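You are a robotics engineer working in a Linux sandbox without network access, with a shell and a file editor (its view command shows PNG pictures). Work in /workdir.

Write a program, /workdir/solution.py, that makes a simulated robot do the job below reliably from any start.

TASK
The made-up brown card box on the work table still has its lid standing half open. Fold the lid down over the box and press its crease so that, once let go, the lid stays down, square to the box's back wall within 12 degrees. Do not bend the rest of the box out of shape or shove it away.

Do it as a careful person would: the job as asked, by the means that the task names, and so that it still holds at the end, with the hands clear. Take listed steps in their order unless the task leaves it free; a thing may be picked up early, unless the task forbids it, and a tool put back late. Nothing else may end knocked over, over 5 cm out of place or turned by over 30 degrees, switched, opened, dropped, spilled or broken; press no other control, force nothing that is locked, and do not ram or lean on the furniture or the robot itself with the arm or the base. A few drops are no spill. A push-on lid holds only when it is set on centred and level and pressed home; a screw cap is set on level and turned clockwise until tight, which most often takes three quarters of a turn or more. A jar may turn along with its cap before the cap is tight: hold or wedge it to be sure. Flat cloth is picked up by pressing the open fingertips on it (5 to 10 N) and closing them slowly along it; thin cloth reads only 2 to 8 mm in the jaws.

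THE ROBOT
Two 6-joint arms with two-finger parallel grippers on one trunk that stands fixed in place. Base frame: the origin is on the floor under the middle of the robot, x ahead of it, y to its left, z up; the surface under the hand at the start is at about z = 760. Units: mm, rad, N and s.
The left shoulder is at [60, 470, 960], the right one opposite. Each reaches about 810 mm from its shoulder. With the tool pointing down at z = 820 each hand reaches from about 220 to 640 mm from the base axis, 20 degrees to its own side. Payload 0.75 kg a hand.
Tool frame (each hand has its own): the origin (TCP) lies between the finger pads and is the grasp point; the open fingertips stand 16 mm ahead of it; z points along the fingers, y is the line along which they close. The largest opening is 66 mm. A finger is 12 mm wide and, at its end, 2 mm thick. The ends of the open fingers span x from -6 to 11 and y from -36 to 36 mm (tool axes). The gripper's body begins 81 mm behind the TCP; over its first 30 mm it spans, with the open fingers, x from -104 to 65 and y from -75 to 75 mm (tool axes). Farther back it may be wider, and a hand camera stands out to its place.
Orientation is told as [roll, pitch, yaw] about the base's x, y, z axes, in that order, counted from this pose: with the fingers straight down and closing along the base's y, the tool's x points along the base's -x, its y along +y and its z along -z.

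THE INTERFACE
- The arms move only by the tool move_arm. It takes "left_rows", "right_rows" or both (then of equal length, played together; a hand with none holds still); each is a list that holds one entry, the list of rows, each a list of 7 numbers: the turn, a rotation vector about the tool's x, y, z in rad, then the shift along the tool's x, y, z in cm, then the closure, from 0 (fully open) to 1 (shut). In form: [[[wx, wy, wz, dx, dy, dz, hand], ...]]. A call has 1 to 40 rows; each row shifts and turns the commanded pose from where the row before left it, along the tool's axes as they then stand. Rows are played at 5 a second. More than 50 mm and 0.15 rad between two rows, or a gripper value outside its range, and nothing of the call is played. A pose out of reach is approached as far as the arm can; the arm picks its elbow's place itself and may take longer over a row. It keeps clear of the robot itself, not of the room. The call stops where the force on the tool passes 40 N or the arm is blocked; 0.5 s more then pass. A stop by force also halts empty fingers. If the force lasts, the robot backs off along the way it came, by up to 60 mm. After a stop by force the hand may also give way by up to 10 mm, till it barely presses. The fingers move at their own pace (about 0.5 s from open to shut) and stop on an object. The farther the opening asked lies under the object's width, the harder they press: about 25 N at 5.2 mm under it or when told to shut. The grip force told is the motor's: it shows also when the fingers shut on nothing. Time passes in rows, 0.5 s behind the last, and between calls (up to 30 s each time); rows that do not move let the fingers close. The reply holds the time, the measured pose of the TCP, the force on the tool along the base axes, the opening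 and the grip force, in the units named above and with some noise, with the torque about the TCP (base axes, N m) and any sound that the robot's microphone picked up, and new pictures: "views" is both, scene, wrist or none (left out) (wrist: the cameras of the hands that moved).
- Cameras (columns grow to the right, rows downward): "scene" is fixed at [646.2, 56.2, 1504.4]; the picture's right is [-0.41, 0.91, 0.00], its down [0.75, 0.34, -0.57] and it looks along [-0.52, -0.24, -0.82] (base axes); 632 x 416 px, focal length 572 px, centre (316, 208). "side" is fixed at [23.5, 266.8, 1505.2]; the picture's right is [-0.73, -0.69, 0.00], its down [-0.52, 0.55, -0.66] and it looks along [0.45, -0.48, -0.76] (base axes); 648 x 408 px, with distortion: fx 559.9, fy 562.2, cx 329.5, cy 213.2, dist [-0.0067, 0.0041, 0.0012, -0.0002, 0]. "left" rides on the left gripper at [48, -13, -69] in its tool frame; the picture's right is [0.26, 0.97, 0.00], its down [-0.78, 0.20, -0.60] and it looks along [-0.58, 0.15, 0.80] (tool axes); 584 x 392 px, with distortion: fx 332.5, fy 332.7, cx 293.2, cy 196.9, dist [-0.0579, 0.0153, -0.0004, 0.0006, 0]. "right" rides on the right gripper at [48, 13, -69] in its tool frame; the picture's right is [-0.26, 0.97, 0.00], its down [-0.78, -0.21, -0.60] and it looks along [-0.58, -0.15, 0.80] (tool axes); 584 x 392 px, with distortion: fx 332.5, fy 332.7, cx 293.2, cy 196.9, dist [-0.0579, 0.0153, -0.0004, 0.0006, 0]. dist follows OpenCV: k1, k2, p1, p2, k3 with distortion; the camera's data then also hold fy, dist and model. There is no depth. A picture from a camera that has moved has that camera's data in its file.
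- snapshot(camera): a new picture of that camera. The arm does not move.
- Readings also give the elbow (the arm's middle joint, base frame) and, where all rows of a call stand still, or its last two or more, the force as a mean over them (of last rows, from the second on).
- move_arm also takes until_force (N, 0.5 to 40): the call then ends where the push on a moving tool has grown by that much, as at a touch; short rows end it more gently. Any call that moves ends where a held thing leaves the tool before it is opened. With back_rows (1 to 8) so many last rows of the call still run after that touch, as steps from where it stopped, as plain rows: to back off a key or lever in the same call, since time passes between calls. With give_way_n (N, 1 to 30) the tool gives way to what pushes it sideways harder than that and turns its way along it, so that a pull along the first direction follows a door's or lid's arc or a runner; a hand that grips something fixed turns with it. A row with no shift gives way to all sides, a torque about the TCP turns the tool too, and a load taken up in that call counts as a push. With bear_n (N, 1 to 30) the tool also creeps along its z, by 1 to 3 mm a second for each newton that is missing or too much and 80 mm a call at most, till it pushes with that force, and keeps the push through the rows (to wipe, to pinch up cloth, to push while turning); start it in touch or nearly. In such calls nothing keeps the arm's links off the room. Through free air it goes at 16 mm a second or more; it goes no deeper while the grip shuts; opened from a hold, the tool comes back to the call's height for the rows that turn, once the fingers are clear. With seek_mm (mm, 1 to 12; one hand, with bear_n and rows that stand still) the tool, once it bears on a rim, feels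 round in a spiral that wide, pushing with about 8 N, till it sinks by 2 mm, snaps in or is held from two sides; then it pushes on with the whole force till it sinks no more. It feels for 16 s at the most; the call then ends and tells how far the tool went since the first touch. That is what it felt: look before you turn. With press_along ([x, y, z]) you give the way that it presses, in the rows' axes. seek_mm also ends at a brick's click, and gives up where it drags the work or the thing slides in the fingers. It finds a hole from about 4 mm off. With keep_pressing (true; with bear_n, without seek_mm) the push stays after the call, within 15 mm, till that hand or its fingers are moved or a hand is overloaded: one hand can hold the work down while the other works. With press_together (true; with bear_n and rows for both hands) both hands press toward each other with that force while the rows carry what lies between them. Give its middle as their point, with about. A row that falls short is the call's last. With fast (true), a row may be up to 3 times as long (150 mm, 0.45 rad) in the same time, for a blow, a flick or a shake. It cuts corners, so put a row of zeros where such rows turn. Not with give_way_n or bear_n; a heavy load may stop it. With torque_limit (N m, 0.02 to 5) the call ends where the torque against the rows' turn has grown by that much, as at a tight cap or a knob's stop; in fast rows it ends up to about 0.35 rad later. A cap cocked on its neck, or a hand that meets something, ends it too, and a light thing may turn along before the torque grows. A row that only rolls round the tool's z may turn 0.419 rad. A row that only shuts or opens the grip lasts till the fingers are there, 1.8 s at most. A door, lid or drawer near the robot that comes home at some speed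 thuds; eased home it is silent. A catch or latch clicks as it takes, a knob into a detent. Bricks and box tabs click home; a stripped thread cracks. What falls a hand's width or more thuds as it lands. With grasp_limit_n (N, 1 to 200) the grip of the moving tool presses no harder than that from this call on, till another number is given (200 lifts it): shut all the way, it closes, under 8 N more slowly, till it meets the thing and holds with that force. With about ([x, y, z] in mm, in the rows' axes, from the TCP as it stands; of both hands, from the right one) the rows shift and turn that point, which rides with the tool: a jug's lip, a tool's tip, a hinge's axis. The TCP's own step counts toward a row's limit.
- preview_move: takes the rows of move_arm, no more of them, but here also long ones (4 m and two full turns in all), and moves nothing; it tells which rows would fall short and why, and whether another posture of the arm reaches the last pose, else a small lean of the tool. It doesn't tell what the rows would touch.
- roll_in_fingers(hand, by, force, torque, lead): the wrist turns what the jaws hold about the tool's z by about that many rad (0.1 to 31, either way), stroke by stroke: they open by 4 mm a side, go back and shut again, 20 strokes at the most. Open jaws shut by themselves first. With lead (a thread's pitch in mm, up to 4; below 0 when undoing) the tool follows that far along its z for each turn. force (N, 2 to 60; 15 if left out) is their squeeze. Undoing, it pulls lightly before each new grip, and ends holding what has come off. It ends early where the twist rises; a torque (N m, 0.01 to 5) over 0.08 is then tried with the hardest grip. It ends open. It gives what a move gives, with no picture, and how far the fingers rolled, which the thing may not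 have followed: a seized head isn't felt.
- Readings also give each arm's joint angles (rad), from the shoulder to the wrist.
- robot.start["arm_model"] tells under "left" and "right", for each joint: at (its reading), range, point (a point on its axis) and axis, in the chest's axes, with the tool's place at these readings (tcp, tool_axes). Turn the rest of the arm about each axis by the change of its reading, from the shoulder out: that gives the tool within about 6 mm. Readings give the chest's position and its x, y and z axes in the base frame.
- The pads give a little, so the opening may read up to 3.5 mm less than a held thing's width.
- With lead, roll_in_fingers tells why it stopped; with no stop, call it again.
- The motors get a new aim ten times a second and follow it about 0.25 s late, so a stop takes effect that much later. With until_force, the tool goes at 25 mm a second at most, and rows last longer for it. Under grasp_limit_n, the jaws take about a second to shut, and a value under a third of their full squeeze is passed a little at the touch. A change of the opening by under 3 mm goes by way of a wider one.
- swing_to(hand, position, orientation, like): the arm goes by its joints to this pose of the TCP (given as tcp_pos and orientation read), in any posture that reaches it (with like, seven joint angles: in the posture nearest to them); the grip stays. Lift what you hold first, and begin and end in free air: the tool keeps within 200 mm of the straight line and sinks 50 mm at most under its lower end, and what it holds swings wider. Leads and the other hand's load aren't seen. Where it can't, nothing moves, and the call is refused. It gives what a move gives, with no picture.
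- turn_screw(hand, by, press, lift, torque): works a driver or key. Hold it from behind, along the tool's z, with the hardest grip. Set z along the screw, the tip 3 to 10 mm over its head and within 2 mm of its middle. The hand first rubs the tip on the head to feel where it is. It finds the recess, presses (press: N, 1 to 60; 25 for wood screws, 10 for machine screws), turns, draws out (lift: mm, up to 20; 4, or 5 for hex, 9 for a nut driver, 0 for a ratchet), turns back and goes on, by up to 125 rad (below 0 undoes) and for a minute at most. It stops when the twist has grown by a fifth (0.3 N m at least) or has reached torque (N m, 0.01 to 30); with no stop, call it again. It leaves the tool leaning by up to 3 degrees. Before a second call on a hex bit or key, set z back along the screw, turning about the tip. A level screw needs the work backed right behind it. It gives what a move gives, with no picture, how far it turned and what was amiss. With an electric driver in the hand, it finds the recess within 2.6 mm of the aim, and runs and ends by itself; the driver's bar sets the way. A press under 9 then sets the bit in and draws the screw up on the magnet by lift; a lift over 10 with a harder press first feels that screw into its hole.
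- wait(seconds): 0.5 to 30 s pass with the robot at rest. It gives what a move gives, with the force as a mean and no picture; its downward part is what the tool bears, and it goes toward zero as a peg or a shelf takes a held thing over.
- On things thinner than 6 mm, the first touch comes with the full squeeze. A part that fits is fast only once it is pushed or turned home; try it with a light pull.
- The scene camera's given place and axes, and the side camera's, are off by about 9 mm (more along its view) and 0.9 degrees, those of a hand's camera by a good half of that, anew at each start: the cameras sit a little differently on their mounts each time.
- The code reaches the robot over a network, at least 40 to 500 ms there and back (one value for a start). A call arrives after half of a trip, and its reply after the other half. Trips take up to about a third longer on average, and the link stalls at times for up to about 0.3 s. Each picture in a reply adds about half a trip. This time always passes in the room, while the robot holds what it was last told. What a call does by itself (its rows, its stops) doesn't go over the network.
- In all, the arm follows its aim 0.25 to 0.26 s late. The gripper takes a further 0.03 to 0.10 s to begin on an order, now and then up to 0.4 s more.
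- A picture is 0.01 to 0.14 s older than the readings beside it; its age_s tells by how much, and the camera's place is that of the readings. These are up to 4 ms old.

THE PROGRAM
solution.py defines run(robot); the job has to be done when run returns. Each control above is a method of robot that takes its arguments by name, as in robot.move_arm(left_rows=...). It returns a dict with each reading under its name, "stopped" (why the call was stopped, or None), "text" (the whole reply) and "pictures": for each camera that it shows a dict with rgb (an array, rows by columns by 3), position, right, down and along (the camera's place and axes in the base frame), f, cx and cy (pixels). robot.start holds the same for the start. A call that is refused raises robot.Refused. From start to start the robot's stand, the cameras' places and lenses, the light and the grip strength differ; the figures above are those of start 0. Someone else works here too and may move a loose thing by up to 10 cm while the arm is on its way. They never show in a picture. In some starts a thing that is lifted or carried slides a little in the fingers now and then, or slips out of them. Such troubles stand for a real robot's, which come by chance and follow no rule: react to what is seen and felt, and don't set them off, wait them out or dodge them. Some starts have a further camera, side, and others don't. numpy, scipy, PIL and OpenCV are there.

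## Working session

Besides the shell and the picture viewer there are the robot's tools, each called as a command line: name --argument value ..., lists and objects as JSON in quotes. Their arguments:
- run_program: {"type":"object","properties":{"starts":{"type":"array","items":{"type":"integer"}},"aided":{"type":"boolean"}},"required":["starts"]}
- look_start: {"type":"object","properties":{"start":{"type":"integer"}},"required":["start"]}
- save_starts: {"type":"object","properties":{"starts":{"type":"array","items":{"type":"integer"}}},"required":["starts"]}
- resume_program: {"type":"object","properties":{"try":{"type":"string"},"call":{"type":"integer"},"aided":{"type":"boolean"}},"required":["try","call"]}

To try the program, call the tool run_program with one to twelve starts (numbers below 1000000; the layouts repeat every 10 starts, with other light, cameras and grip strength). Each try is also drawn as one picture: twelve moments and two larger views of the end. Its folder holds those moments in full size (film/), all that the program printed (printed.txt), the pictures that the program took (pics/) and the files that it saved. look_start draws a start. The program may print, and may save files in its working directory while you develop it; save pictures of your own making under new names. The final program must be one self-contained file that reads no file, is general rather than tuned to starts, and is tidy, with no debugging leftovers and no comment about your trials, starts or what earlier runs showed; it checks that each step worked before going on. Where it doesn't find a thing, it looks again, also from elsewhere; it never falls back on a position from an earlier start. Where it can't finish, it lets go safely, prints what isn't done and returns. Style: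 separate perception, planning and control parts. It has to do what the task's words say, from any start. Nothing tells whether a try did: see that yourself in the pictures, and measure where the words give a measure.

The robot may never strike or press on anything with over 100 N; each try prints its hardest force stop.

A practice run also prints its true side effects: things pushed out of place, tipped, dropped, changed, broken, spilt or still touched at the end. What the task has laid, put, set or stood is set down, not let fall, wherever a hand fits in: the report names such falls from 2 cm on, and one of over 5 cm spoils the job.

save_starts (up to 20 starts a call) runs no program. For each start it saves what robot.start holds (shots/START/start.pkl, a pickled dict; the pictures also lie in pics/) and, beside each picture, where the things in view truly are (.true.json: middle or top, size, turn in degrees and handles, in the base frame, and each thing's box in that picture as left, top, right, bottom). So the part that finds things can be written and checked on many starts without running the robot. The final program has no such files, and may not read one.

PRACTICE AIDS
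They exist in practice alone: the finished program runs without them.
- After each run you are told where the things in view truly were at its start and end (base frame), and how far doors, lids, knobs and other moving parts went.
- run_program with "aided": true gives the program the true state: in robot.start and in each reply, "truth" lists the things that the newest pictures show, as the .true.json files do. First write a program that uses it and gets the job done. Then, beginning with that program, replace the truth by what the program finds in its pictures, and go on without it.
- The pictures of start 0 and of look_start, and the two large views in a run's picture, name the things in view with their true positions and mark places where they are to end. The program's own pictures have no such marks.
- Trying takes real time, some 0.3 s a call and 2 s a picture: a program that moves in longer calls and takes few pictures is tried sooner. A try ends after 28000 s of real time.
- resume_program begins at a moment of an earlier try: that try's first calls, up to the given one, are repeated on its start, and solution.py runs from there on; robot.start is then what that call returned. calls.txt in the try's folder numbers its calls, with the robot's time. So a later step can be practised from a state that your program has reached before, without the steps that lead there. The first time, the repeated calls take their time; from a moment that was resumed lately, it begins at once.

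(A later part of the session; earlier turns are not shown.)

View /workdir/dev/m0.png

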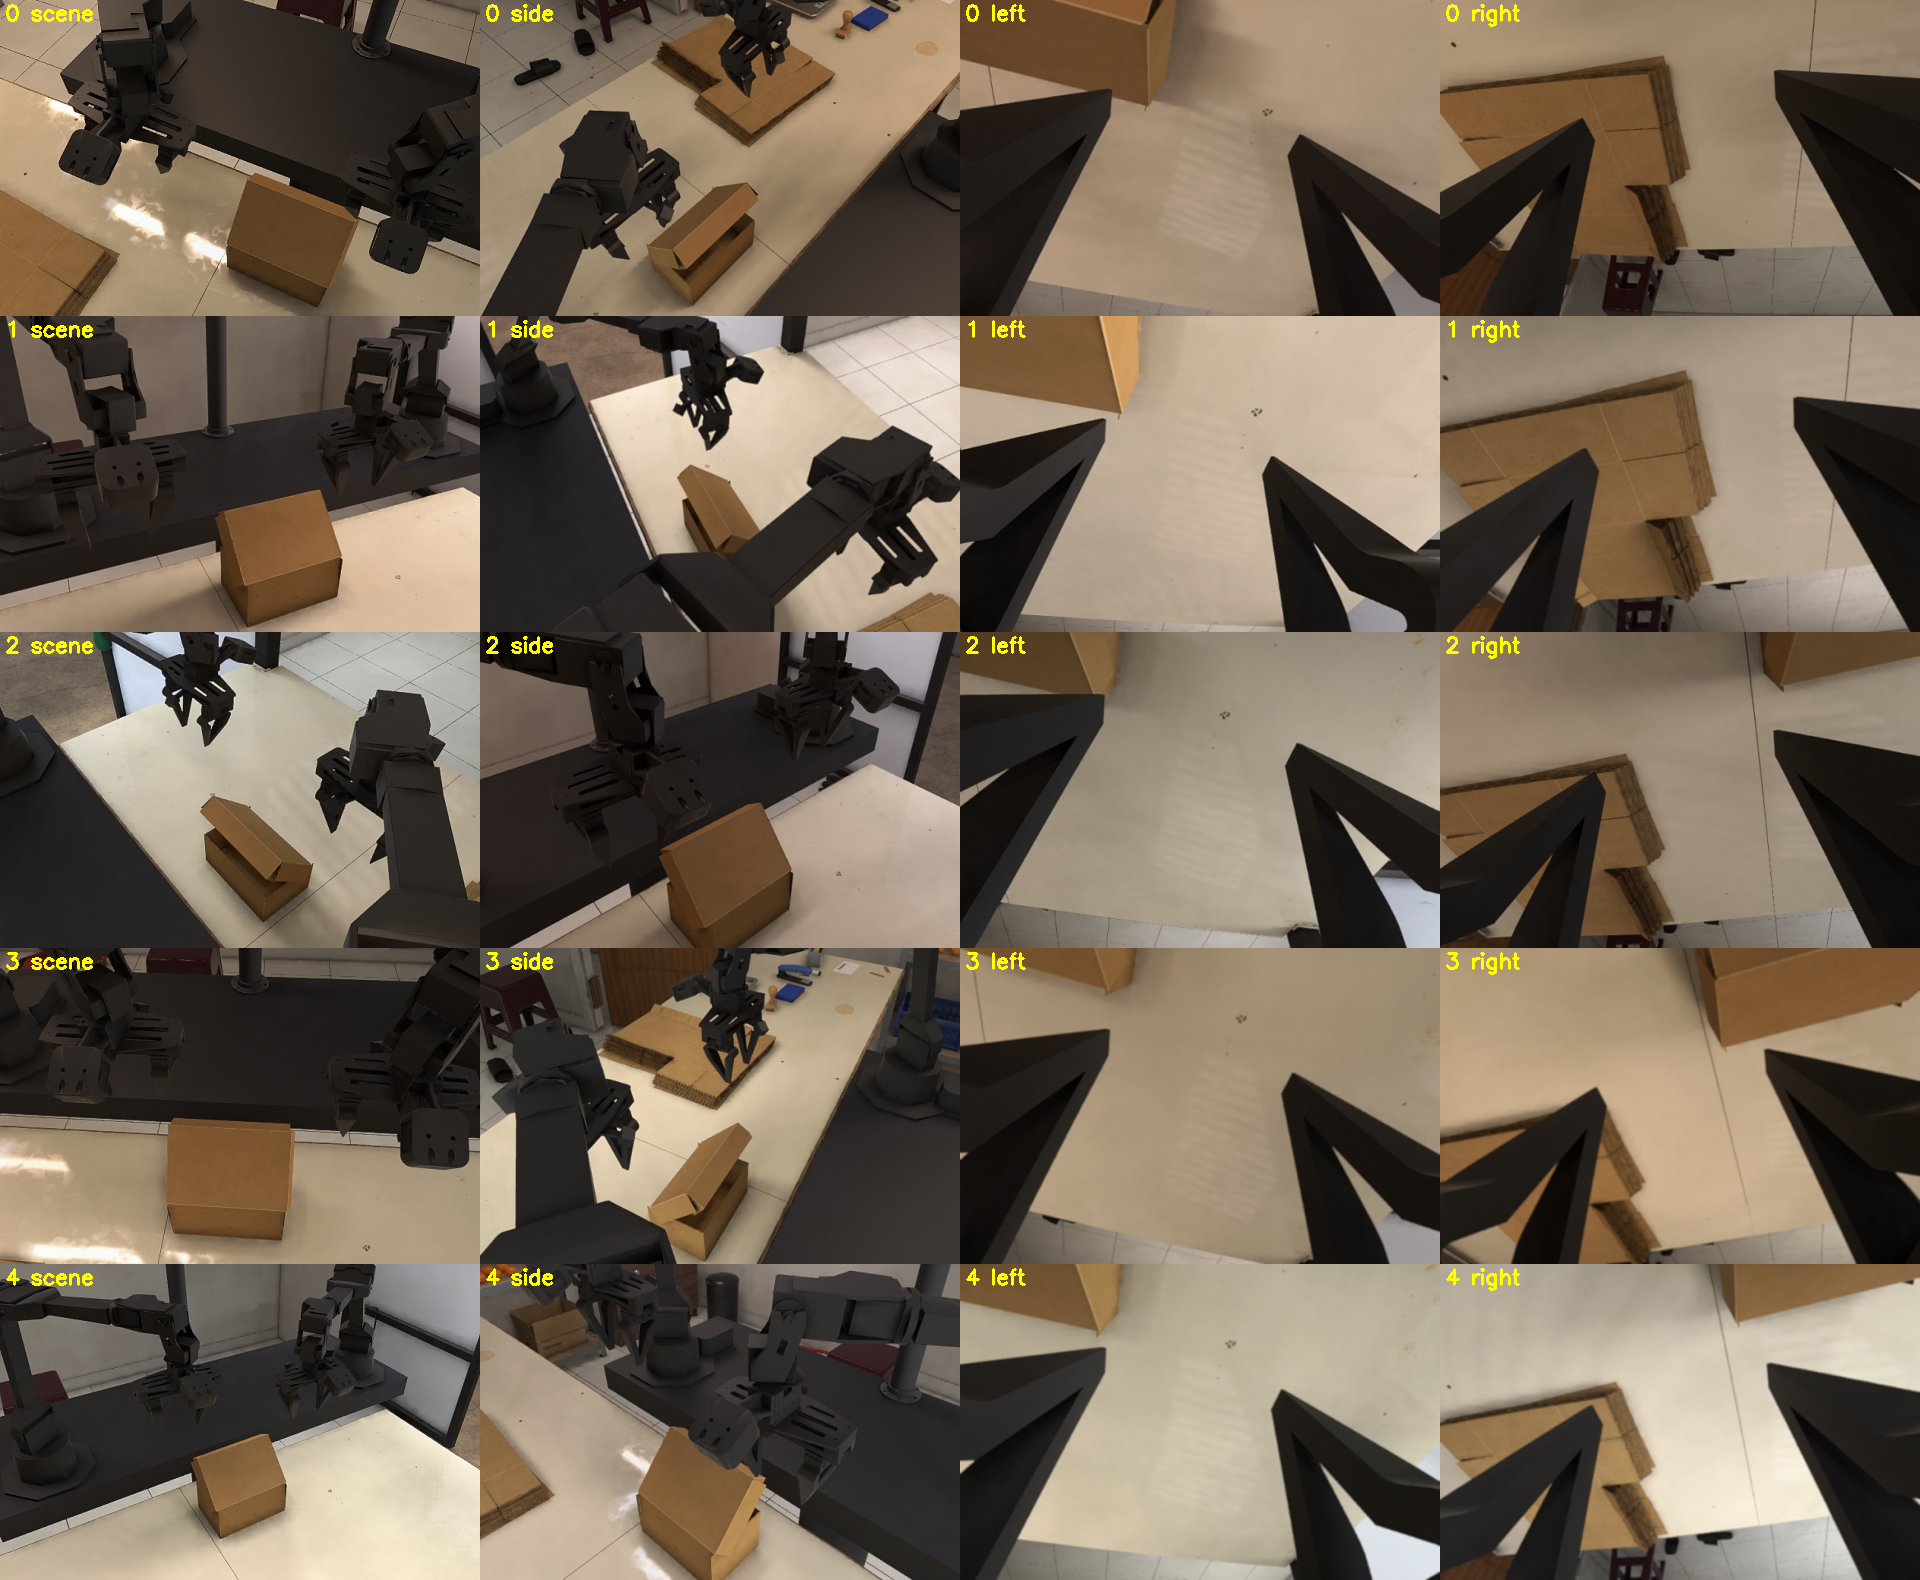

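View /workdir/dev/m1.png

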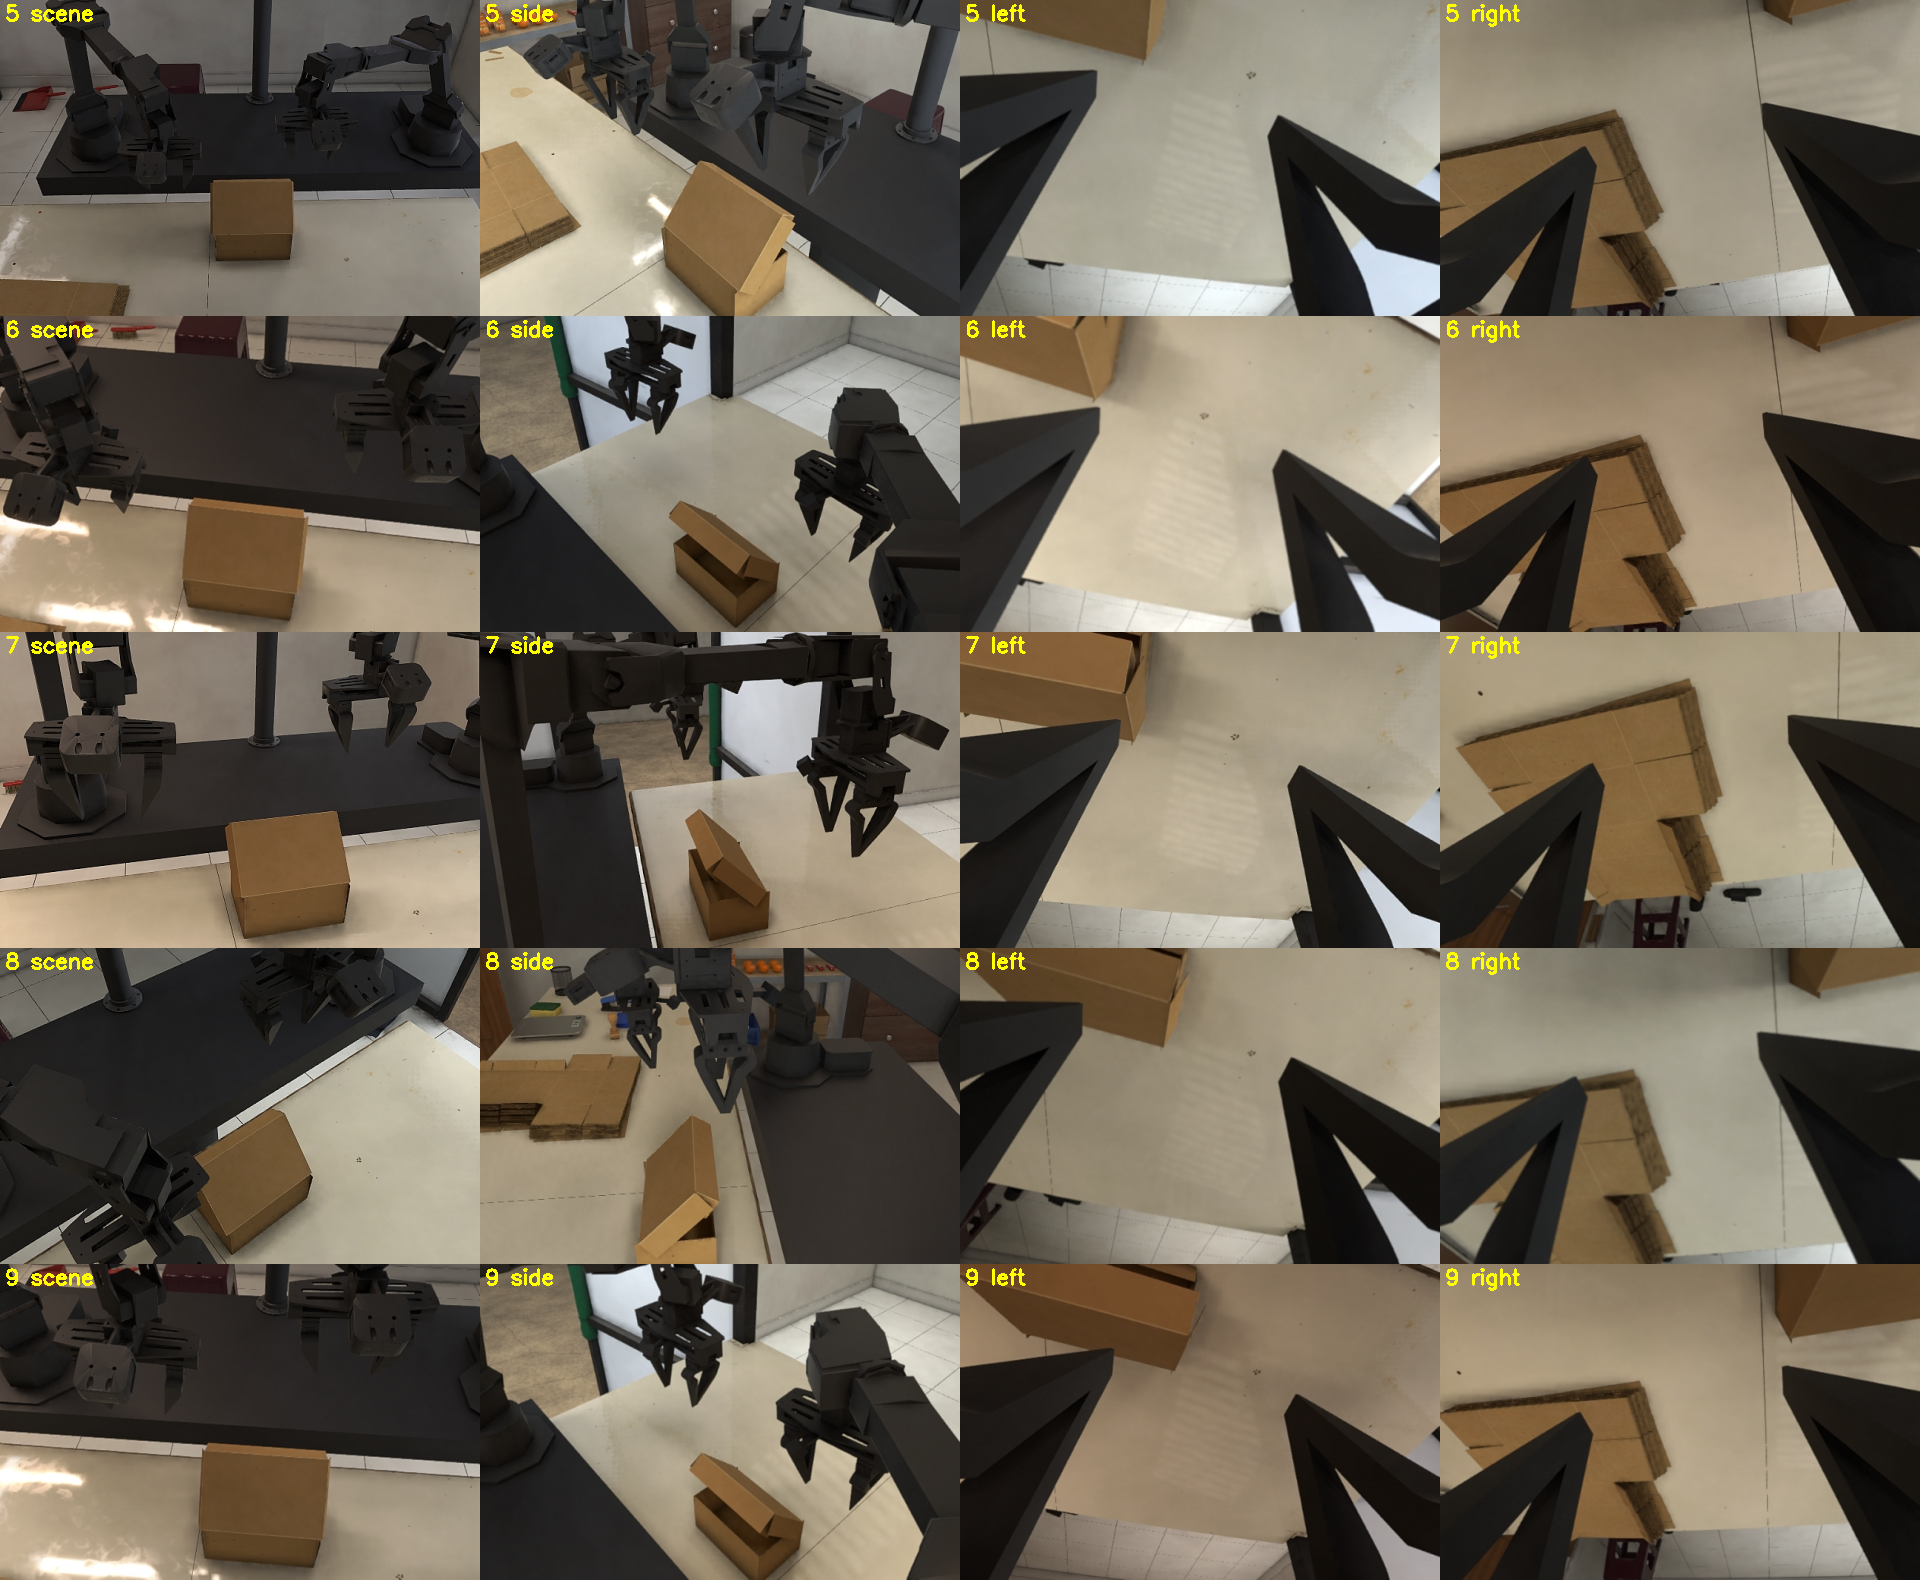

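```bash
cd /workdir; cat > dev/crop.py <<'E'
import pickle,sys,numpy as np,cv2,json
ims=[]
for s,c in [(0,'side'),(2,'scene'),(3,'side'),(4,'side'),(5,'side'),(6,'side'),(7,'side'),(8,'side'),(1,'scene')]:
    st=pickle.load(open(f'shots/{s}/start.pkl','rb'))
    T=[t for t in json.load(open(f'shots/{s}/pics/000_{c}.true.json'))['things'] if t['name'].startswith('kraft') and 'box' in t]
    B=np.array([t['box'] for t in T]); cx=(B[:,0].min()+B[:,2].max())//2; cy=(B[:,1].min()+B[:,3].max())//2
    im=np.pad(st['pictures'][c]['rgb'],((110,110),(110,110),(0,0)))
    ims.append(cv2.resize(im[cy:cy+220,cx:cx+220],None,fx=2.8,fy=2.8,interpolation=cv2.INTER_CUBIC))
cv2.imwrite('dev/c.png',np.vstack([np.hstack(ims[i:i+3]) for i in (0,3,6)])[:,:,::-1])
E
python3 dev/crop.py; python3 - <<'E'
import json,glob
T={}
for f in glob.glob('/workdir/shots/3/pics/*.true.json'):
    for t in json.load(open(f))['things']: T[t['name']]=t
for k,v in T.items():
    v.pop('box',None); print(v)
for s in range(20):
    for f in glob.glob(f'/workdir/shots/{s}/pics/*.true.json'):
        for t in json.load(open(f))['things']: T[t['name']]=t
    print(s,T['kraft box lid']['pivot'],T['kraft box lid']['axis'],T['kraft box lid']['now'],T['top blank left front flap']['centre'])
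E
```

```text
{'name': 'kraft box lid', 'centre': [349.0, 0.0, 885.0], 'handles': [[381.0, 0.0, 852.0]], 'moves': 'turns', 'axis': [0.0, -1.0, 0.0], 'pivot': [389.0, 0.0, 843.0], 'now': 39.1, 'shut_open': [90.0, 0.0]}
{'name': 'kraft box right lip tab', 'centre': [302.0, -87.0, 903.0], 'handles': [[300.0, -87.0, 907.0]], 'moves': 'turns', 'axis': [0.83, 0.0, 0.55], 'pivot': [293.0, -87.0, 917.0], 'now': 90.0, 'shut_open': [90.0, 0.0]}
{'name': 'kraft box right lid flap', 'centre': [338.0, -92.0, 874.0], 'handles': [[341.0, -92.0, 876.0]], 'moves': 'turns', 'axis': [0.69, 0.0, -0.72], 'pivot': [349.0, -89.0, 884.0], 'now': 77.0, 'shut_open': [90.0, 0.0]}
{'name': 'kraft box left lip tab', 'centre': [302.0, 87.0, 903.0], 'handles': [[300.0, 87.0, 907.0]], 'moves': 'turns', 'axis': [-0.83, 0.0, -0.55], 'pivot': [293.0, 87.0, 917.0], 'now': 90.0, 'shut_open': [90.0, 0.0]}
{'name': 'kraft box lid lip', 'centre': [293.0, 0.0, 917.0], 'handles': [[298.0, 0.0, 920.0]], 'moves': 'turns', 'axis': [0.0, -1.0, 0.0], 'pivot': [308.0, 0.0, 927.0], 'now': 79.4, 'shut_open': [90.0, 0.0]}
{'name': 'kraft box left lid flap', 'centre': [338.0, 92.0, 874.0], 'handles': [[341.0, 91.0, 876.0]], 'moves': 'turns', 'axis': [-0.69, 0.0, 0.72], 'pivot': [350.0, 89.0, 884.0], 'now': 77.0, 'shut_open': [90.0, 0.0]}
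{'name': 'kraft box right side wall', 'centre': [339.0, -86.0, 801.0], 'handles': [[339.0, -86.0, 772.0]], 'moves': 'turns', 'axis': [-1.0, 0.0, 0.0], 'pivot': [339.0, -86.0, 760.0], 'now': 90.0, 'shut_open': [90.0, 0.0]}
{'name': 'kraft box right front flap', 'centre': [324.0, -85.0, 801.0], 'handles': [[295.0, -85.0, 801.0]], 'moves': 'turns', 'axis': [0.02, 0.0, 1.0], 'pivot': [283.0, -85.0, 801.0], 'now': 90.0, 'shut_open': [90.0, 0.0]}
{'name': 'kraft box right back flap', 'centre': [376.0, -84.0, 801.0], 'handles': [[381.0, -84.0, 800.0]], 'moves': 'turns', 'axis': [0.08, 0.0, -1.0], 'pivot': [393.0, -85.0, 801.0], 'now': 94.0, 'shut_open': [90.0, 0.0]}
{'name': 'kraft box left back flap', 'centre': [376.0, 83.0, 801.0], 'handles': [[381.0, 84.0, 800.0]], 'moves': 'turns', 'axis': [-0.08, 0.0, 1.0], 'pivot': [393.0, 85.0, 801.0], 'now': 94.0, 'shut_open': [90.0, 0.0]}
{'name': 'kraft box left side wall', 'centre': [339.0, 86.0, 801.0], 'handles': [[339.0, 86.0, 772.0]], 'moves': 'turns', 'axis': [1.0, 0.0, 0.0], 'pivot': [339.0, 86.0, 760.0], 'now': 90.0, 'shut_open': [90.0, 0.0]}
{'name': 'kraft box left front flap', 'centre': [325.0, 85.0, 801.0], 'handles': [[295.0, 85.0, 801.0]], 'moves': 'turns', 'axis': [-0.02, 0.0, -1.0], 'pivot': [283.0, 85.0, 801.0], 'now': 90.0, 'shut_open': [90.0, 0.0]}
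{'name': 'kraft box front wall', 'centre': [283.0, 0.0, 801.0], 'handles': [[282.0, 0.0, 772.0]], 'moves': 'turns', 'axis': [0.0, 1.0, 0.0], 'pivot': [282.0, 0.0, 760.0], 'now': 91.2, 'shut_open': [90.0, 0.0]}
{'name': 'kraft box back wall', 'centre': [393.0, 0.0, 802.0], 'handles': [[395.0, 0.0, 772.0]], 'moves': 'turns', 'axis': [0.0, -1.0, 0.0], 'pivot': [396.0, 0.0, 760.0], 'now': 94.9, 'shut_open': [90.0, 0.0]}
{'name': 'kraft box', 'centre': [339.0, 0.0, 760.0], 'size': [171.0, 113.0, 1.0], 'yaw': -90.0, 'tilt': 0, 'foot_top_z': [760.0, 761.0]}
{'name': 'twenty-ninth blank left front flap', 'centre': [497.0, -317.0, 761.0], 'handles': [[498.0, -346.0, 761.0]], 'moves': 'turns', 'axis': [1.0, 0.0, 0.0], 'pivot': [498.0, -358.0, 761.0], 'now': 0.0, 'shut_open': [90.0, 0.0]}
0 [389.0, 0.0, 843.0] [0.0, -1.0, 0.0] 39.1 [505.0, -338.0, 783.0]
1 [389.0, -100.0, 843.0] [0.0, -1.0, 0.0] 39.1 [506.0, -438.0, 783.0]
2 [389.0, -50.0, 843.0] [0.0, -1.0, 0.0] 39.1 [505.0, -388.0, 783.0]
3 [389.0, 0.0, 843.0] [0.0, -1.0, 0.0] 39.1 [505.0, -388.0, 783.0]
4 [389.0, -100.0, 843.0] [0.0, -1.0, 0.0] 39.1 [505.0, -438.0, 783.0]
5 [389.0, -50.0, 843.0] [0.0, -1.0, 0.0] 39.1 [505.0, -388.0, 783.0]
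6 [389.0, 0.0, 843.0] [0.0, -1.0, 0.0] 39.1 [505.0, -338.0, 783.0]
7 [389.0, -100.0, 843.0] [0.0, -1.0, 0.0] 39.1 [505.0, -438.0, 783.0]
8 [389.0, -50.0, 843.0] [0.0, -1.0, 0.0] 39.1 [506.0, -388.0, 783.0]
9 [389.0, 0.0, 843.0] [0.0, -1.0, 0.0] 39.1 [505.0, -338.0, 783.0]
10 [389.0, 0.0, 843.0] [0.0, -1.0, 0.0] 39.1 [506.0, -338.0, 783.0]
11 [389.0, -100.0, 843.0] [0.0, -1.0, 0.0] 39.1 [505.0, -438.0, 783.0]
12 [389.0, -50.0, 843.0] [0.0, -1.0, 0.0] 39.1 [505.0, -388.0, 783.0]
13 [389.0, 0.0, 843.0] [0.0, -1.0, 0.0] 39.1 [506.0, -338.0, 783.0]
14 [389.0, -100.0, 843.0] [0.0, -1.0, 0.0] 39.1 [505.0, -438.0, 783.0]
15 [389.0, -50.0, 843.0] [0.0, -1.0, 0.0] 39.1 [505.0, -388.0, 783.0]
16 [389.0, 0.0, 843.0] [0.0, -1.0, 0.0] 39.1 [505.0, -338.0, 783.0]
17 [389.0, -100.0, 843.0] [0.0, -1.0, 0.0] 39.1 [505.0, -438.0, 783.0]
18 [389.0, -50.0, 843.0] [0.0, -1.0, 0.0] 39.1 [505.0, -388.0, 783.0]
19 [389.0, 0.0, 843.0] [0.0, -1.0, 0.0] 39.1 [505.0, -338.0, 783.0]
```

View /workdir/dev/c.png

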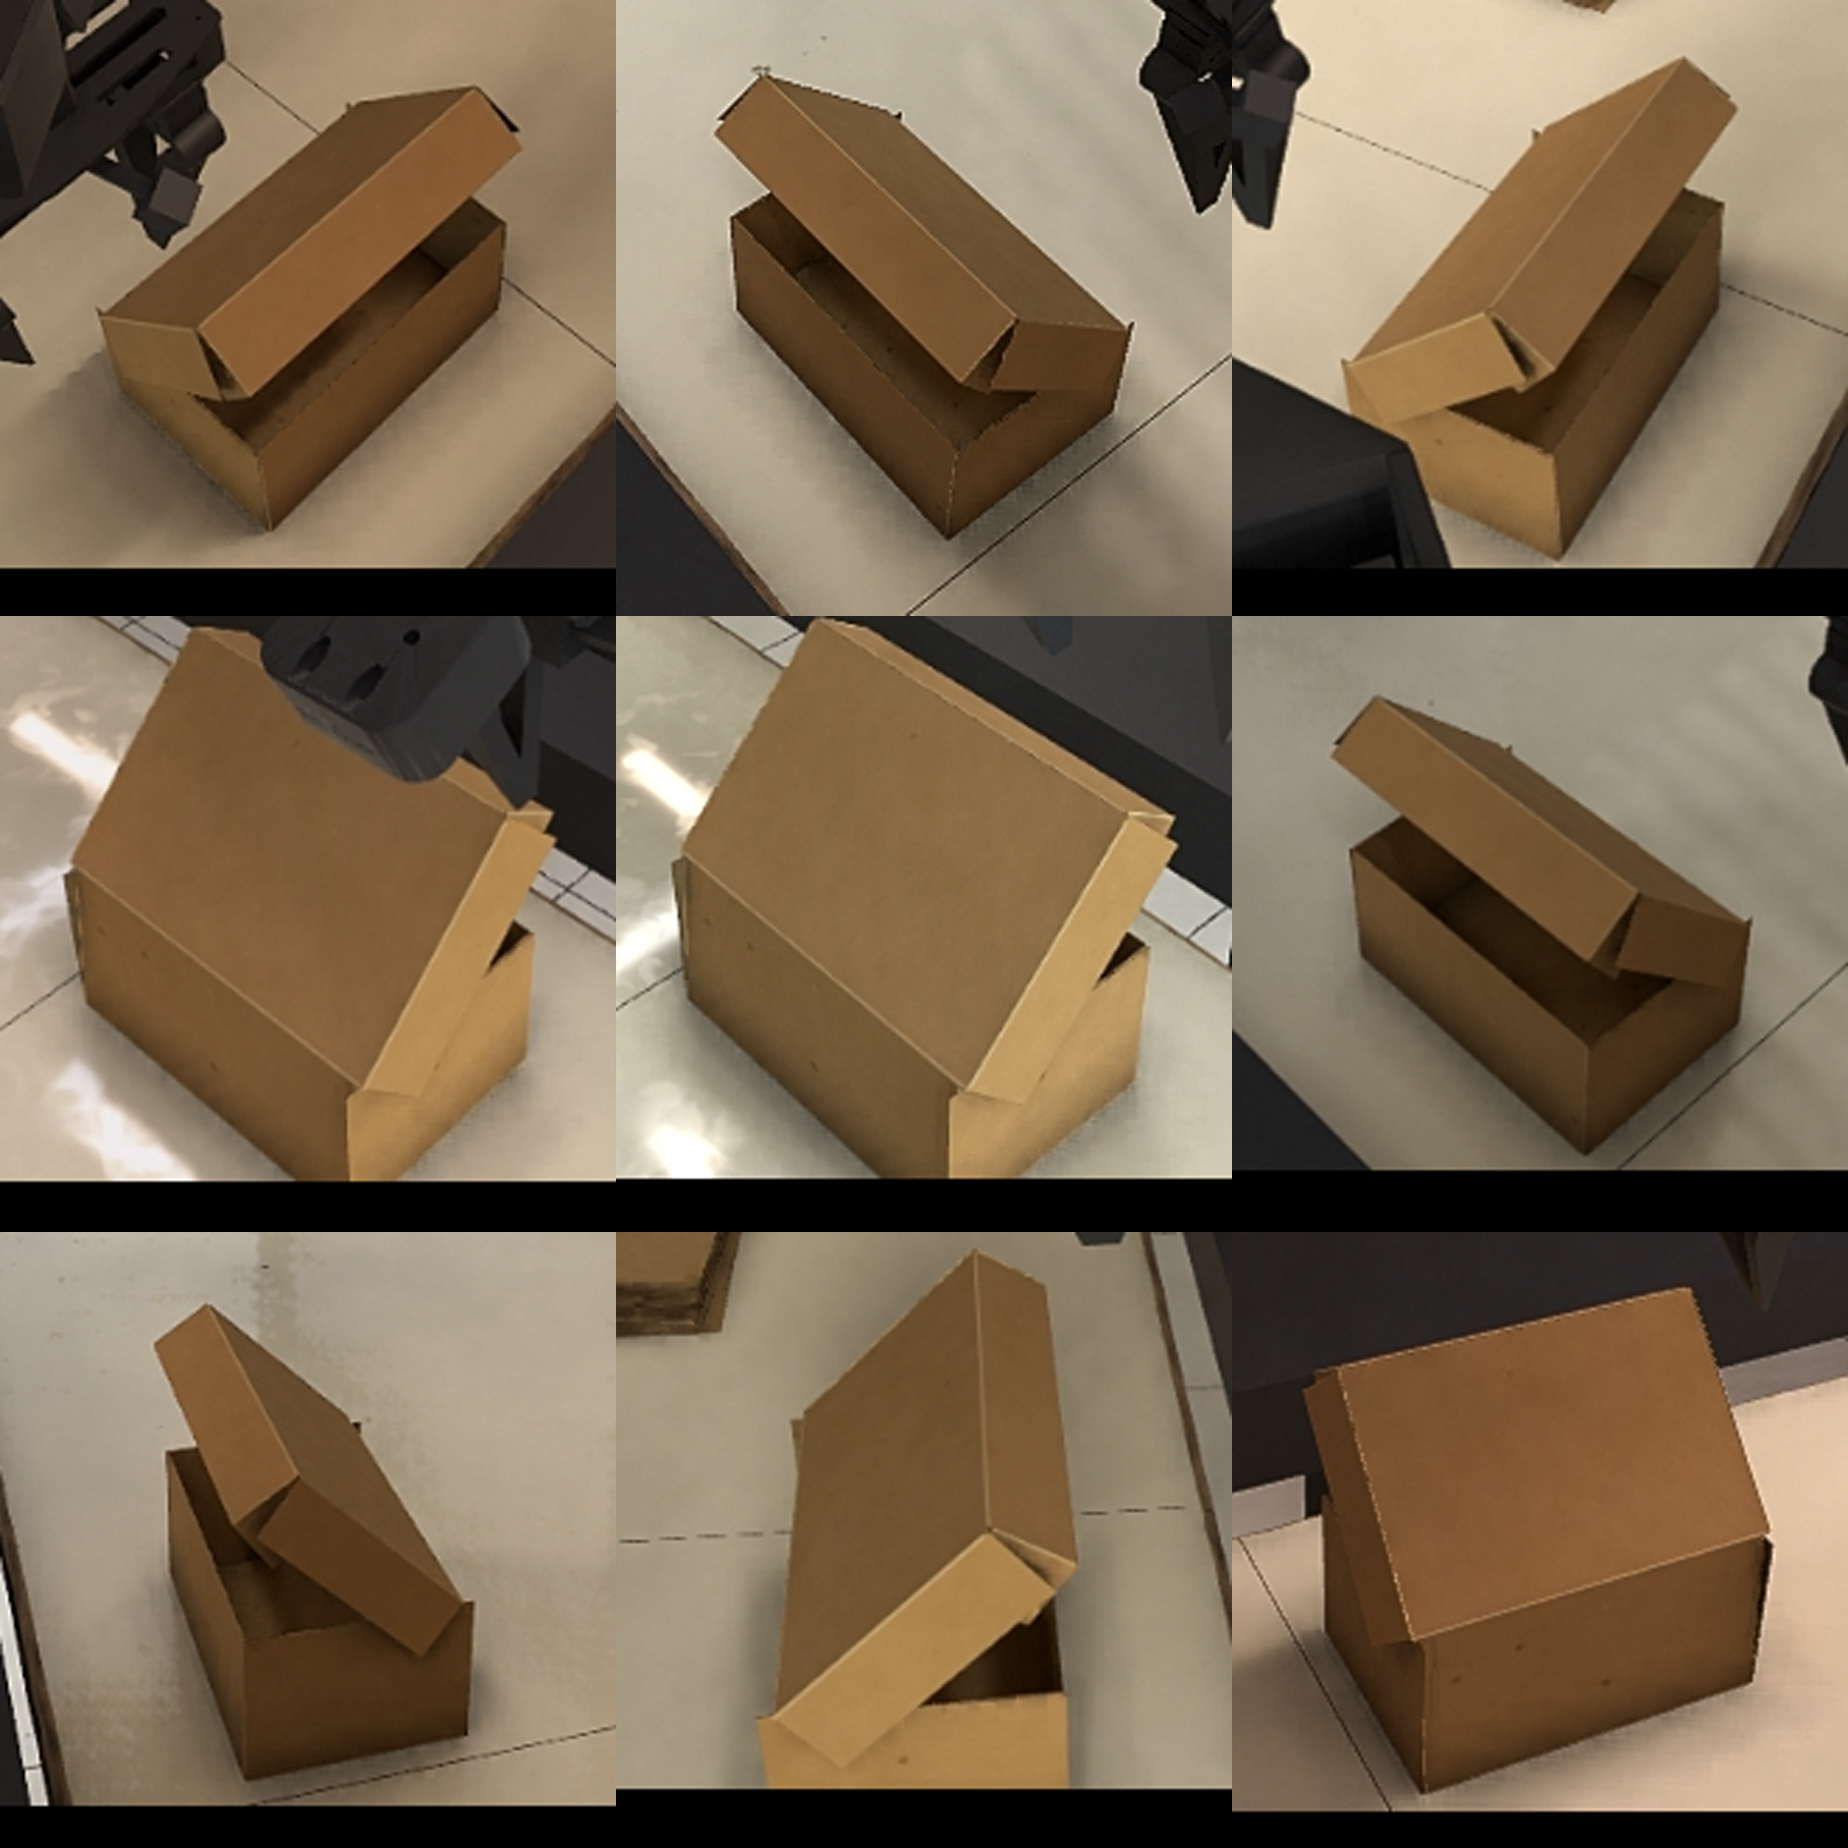

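```bash
cd /workdir; cat > dev/lib.py <<'E'
import numpy as np, time, pickle
from scipy.spatial.transform import Rotation as Rot
np.set_printoptions(precision=1,suppress=True,linewidth=200)
R0=np.diag([-1.,1.,-1.])
def ori(r=0,p=0,y=0): return Rot.from_euler('xyz',[r,p,y]).as_matrix()@R0
class Arm:
    def __init__(s,robot,side):
        s.robot=robot; s.side=side; s.last=robot.start; s.grip=0.0; s.sync()
    def sync(s):
        s.p=s.pos().copy(); s.R=s.rot()
    def pos(s): return np.array(s.last[s.side+'_tcp_pos'],float)
    def rot(s): return ori(*s.last[s.side+'_orientation'])
    def force(s): return np.array(s.last[s.side+'_wrist_force'],float)
    def rows(s,p,R=None,step=40,grip=None,hold=0):
        R=s.R if R is None else R
        if grip is not None: s.grip=grip
        p=np.array(p,float)
        rv=Rot.from_matrix(s.R.T@R).as_rotvec()
        n=max(1,int(np.ceil(max(np.linalg.norm(p-s.p)/step,np.linalg.norm(rv)/0.13))))
        d=(p-s.p)/n; out=[]; Rc=s.R
        for i in range(n):
            out.append([*(rv/n),*(Rc.T@d/10),s.grip]); Rc=Rc@Rot.from_rotvec(rv/n).as_matrix()
        s.p=p; s.R=R
        return [[float(v) for v in r] for r in out]+[[0,0,0,0,0,0,s.grip]]*hold
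    def play(s,rows,tag='',**kw):
        s.last=s.robot.move_arm(**{s.side+'_rows':[rows]},**kw)
        s.log(tag); return s.last
    def go(s,p,R=None,step=40,grip=None,hold=0,tag='',**kw):
        return s.play(s.rows(p,R,step,grip,hold),tag,**kw)
    def log(s,tag):
        r=s.last
        print(f"[{tag}] t={r['time']:.1f} {s.side} cmd",s.p,'pos',s.pos(),'ori',np.degrees(r[s.side+'_orientation']),'F',s.force(),'stop',r['stopped'])
        if r.get('pictures'): truth(r)
def truth(r):
    T=r.get('truth')
    if not T: return
    if isinstance(T,dict): T=T.get('things',T)
    T={t['name'][10:]:t for t in T if t['name'].startswith('kraft')}
    print('      ',{k:v['now'] for k,v in T.items() if 'now' in v and k in('lid','back wall','front wall','lid lip','left lid flap','right lid flap','left side wall','right side wall')}, 'pivot',T.get('lid',{}).get('pivot'),T.get('lid',{}).get('axis'),'lip',T.get('lid lip',{}).get('pivot'),'base',T.get('',{}).get('centre'))
    return T
E
cat > dev/e1.py <<'E'
def run(robot):
    T=truth(robot.start); y=T['lid']['pivot'][1]
    L=Arm(robot,'left'); R=Arm(robot,'right')
    L.go([300,250,1030],ori(),tag='park')
    R.go([340,y,1000],ori(),grip=1,tag='over',views='scene')
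    print(R.last['text'])
    R.go([340,y,925],tag='near',views='scene')
    for z in (910,895,880,870,862,856,850):
        R.go([340,y,z],step=4,tag='down',views='scene')
    R.go([340,y,930],step=10,tag='up',views='scene')
    r=robot.wait(seconds=5); truth(robot.snapshot(camera='scene'))
E
cat dev/lib.py dev/e1.py > solution.py
```

```text
(no output)
```

run_program --starts '[0]' --aided true

```text
start 0: the program ran to its end; ended at 23 s after 13 calls; force stops 0; side effects: none; picture: runs/003_start0/film.png
truly, at the start (base frame, mm): kraft box lid middle [349.0, 0.0, 885.0], turned to 39.1 degrees (shut 90.0, open 0.0); kraft box left lip tab middle [302.0, 87.0, 903.0], turned to 90.0 degrees (shut 90.0, open 0.0); kraft box left lid flap middle [338.0, 92.0, 874.0], turned to 77.0 degrees (shut 90.0, open 0.0); kraft box lid lip middle [293.0, 0.0, 917.0], turned to 79.4 degrees (shut 90.0, open 0.0); kraft box left side wall middle [339.0, 86.0, 801.0], turned to 90.0 degrees (shut 90.0, open 0.0); kraft box left front flap middle [325.0, 85.0, 801.0], turned to 90.0 degrees (shut 90.0, open 0.0); kraft box right lid flap middle [338.0, -92.0, 874.0], turned to 77.0 degrees (shut 90.0, open 0.0); kraft box front wall middle [283.0, 0.0, 801.0], turned to 91.2 degrees (shut 90.0, open 0.0); kraft box back wall middle [393.0, 0.0, 802.0], turned to 94.9 degrees (shut 90.0, open 0.0); kraft box middle [339.0, 0.0, 760.0], turned -90.0 degrees; kraft box right side wall middle [339.0, -86.0, 801.0], turned to 90.0 degrees (shut 90.0, open 0.0); kraft box right front flap middle [324.0, -85.0, 801.0], turned to 90.0 degrees (shut 90.0, open 0.0); top blank left front flap middle [505.0, -338.0, 783.0], turned to -0.0 degrees (shut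 90.0, open 0.0); second blank left front flap middle [506.0, -338.0, 782.0], turned to -0.0 degrees (shut 90.0, open 0.0); third blank left front flap middle [507.0, -337.0, 781.0], turned to -0.0 degrees (shut 90.0, open 0.0); fourth blank left front flap middle [506.0, -337.0, 781.0], turned to -0.0 degrees (shut 90.0, open 0.0)
truly, at the end (base frame, mm): kraft box lid middle [331.0, 0.0, 845.0], turned to 82.7 degrees (shut 90.0, open 0.0); kraft box lid lip middle [269.0, 0.0, 829.0], turned to 79.1 degrees (shut 90.0, open 0.0); kraft box back wall middle [393.0, 0.0, 802.0], turned to 95.7 degrees (shut 90.0, open 0.0); kraft box right lid flap middle [330.0, -92.0, 829.0], turned to 77.0 degrees (shut 90.0, open 0.0); kraft box front wall middle [284.0, 0.0, 801.0], turned to 91.0 degrees (shut 90.0, open 0.0); kraft box left lid flap middle [330.0, 93.0, 829.0], turned to 77.0 degrees (shut 90.0, open 0.0); kraft box right side wall middle [340.0, -86.0, 801.0], turned to 90.0 degrees (shut 90.0, open 0.0); kraft box right front flap middle [325.0, -84.0, 801.0], turned to 90.0 degrees (shut 90.0, open 0.0); kraft box left lip tab middle [284.0, 88.0, 825.0], turned to 90.0 degrees (shut 90.0, open 0.0); kraft box left side wall middle [340.0, 86.0, 801.0], turned to 90.0 degrees (shut 90.0, open 0.0); kraft box left front flap middle [325.0, 85.0, 801.0], turned to 90.0 degrees (shut 90.0, open 0.0); kraft box middle [340.0, 0.0, 760.0], turned -90.0 degrees; bottom blank left front flap middle [497.0, -317.0, 760.0], turned to 0.0 degrees (shut 90.0, open 0.0); twenty-ninth blank left front flap middle [497.0, -317.0, 761.0], turned to 0.0 degrees (shut 90.0, open 0.0); twenty-seventh blank left front flap middle [506.0, -316.0, 763.0], turned to 0.0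 degrees (shut 90.0, open 0.0); twenty-sixth blank left front flap middle [506.0, -316.0, 763.0], turned to 0.0 degrees (shut 90.0, open 0.0)
truly, parts that move: kraft box lid turns from 90 (shut) to 0 (open) degrees: 39.1 at the start, 39.1 to 85.5 on the way, 82.7 at the end; kraft box left lip tab turns from 90 (shut) to 0 (open) degrees: 90 at the start, 90 to 90 on the way, 90 at the end; kraft box left lid flap turns from 90 (shut) to 0 (open) degrees: 77 at the start, 77 to 77 on the way, 77 at the end; kraft box lid lip turns from 90 (shut) to 0 (open) degrees: 79.4 at the start, 79.1 to 79.4 on the way, 79.1 at the end; kraft box left side wall turns from 90 (shut) to 0 (open) degrees: 90 at the start, 90 to 90 on the way, 90 at the end; kraft box left front flap turns from 90 (shut) to 0 (open) degrees: 90 at the start, 90 to 90 on the way, 90 at the end; kraft box right lid flap turns from 90 (shut) to 0 (open) degrees: 77 at the start, 77 to 77 on the way, 77 at the end; kraft box front wall turns from 90 (shut) to 0 (open) degrees: 91.2 at the start, 91 to 91.5 on the way, 91 at the end
s [339.8  -0.3 871.9] ori [-1.1  0.3  0. ] F [10.6 17.4  1.2] stop None
       {'lid': 73.8, 'lid lip': 79.2, 'back wall': 95.7, 'front wall': 91.2, 'right lid flap': 77.0, 'left lid flap': 77.0, 'right side wall': 90.0, 'left side wall': 90.0} pivot [388.0, 0.0, 843.0] [0.0, -1.0, 0.0] lip [274.0, 0.0, 864.0] base [339.0, 0.0, 760.0]
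[down] t=10.7 right cmd [340.   0. 870.] pos [339.6  -0.9 864. ] ori [-0.8  0.1  0. ] F [ 9.  13.6  2.5] stop None
       {'lid': 82.9, 'back wall': 95.7, 'lid lip': 79.2, 'front wall': 91.2, 'right lid flap': 77.0, 'left lid flap': 77.0, 'right side wall': 90.0, 'left side wall': 90.0} pivot [388.0, 0.0, 843.0] [0.0, -1.0, 0.0] lip [272.0, 0.0, 846.0] base [339.0, 0.0, 760.0]
[down] t=11.9 right cmd [340.   0. 862.] pos [340.6   0.6 861.8] ori [-0.3 -0.2  0. ] F [ 8.2 14.   7.2] stop None
       {'lid': 85.1, 'back wall': 95.6, 'lid lip': 79.1, 'front wall': 91.3, 'right lid flap': 77.0, 'left lid flap': 77.0, 'right side wall': 90.0, 'left side wall': 90.0} pivot [388.0, 0.0, 843.0] [0.0, -1.0, 0.0] lip [272.0, 0.0, 842.0] base [339.0, 0.0, 760.0]
[down] t=13.1 right cmd [340.   0. 856.] pos [341.1   0.9 861.6] ori [ 0.  -0.5  0.1] F [ 9.  14.8 11.9] stop None
       {'lid': 85.3, 'back wall': 95.3, 'lid lip': 79.1, 'front wall': 91.5, 'right lid flap': 77.0, 'left lid flap': 77.0, 'right side wall': 90.0, 'left side wall': 90.0} pivot [389.0, 0.0, 843.0] [0.0, -1.0, 0.0] lip [272.0, 0.0, 842.0] base [339.0, 0.0, 760.0]
[down] t=14.2 right cmd [340.   0. 850.] pos [341.9   1.5 861.5] ori [ 0.4 -0.7  0.1] F [ 6.8 13.1 15.8] stop None
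       {'lid': 85.5, 'back wall': 95.2, 'lid lip': 79.1, 'front wall': 91.5, 'right lid flap': 77.0, 'left lid flap': 77.0, 'right side wall': 90.0, 'left side wall': 90.0} pivot [389.0, 1.0, 843.0] [0.0, -1.0, 0.0] lip [273.0, 1.0, 842.0] base [340.0, 1.0, 760.0]
[up] t=16.6 right cmd [340.   0. 930.] pos [339.5  -3.  907.4] ori [-2.1  0.8  0. ] F [-0.9 -1.2 -7.5] stop None
       {'lid': 82.7, 'lid lip': 79.1, 'back wall': 95.7, 'right lid flap': 77.0, 'front wall': 91.0, 'left lid flap': 77.0, 'right side wall': 90.0, 'left side wall': 90.0} pivot [389.0, 0.0, 843.0] [0.0, -1.0, 0.0] lip [273.0, 0.0, 847.0] base [340.0, 0.0, 760.0]
       {'lid': 82.7, 'lid lip': 79.1, 'back wall': 95.7, 'right lid flap': 77.0, 'front wall': 91.0, 'left lid flap': 77.0, 'right side wall': 90.0, 'left side wall': 90.0} pivot [389.0, 0.0, 843.0] [0.0, -1.0, 0.0] lip [273.0, 0.0, 847.0] base [340.0, 0.0, 760.0]
```

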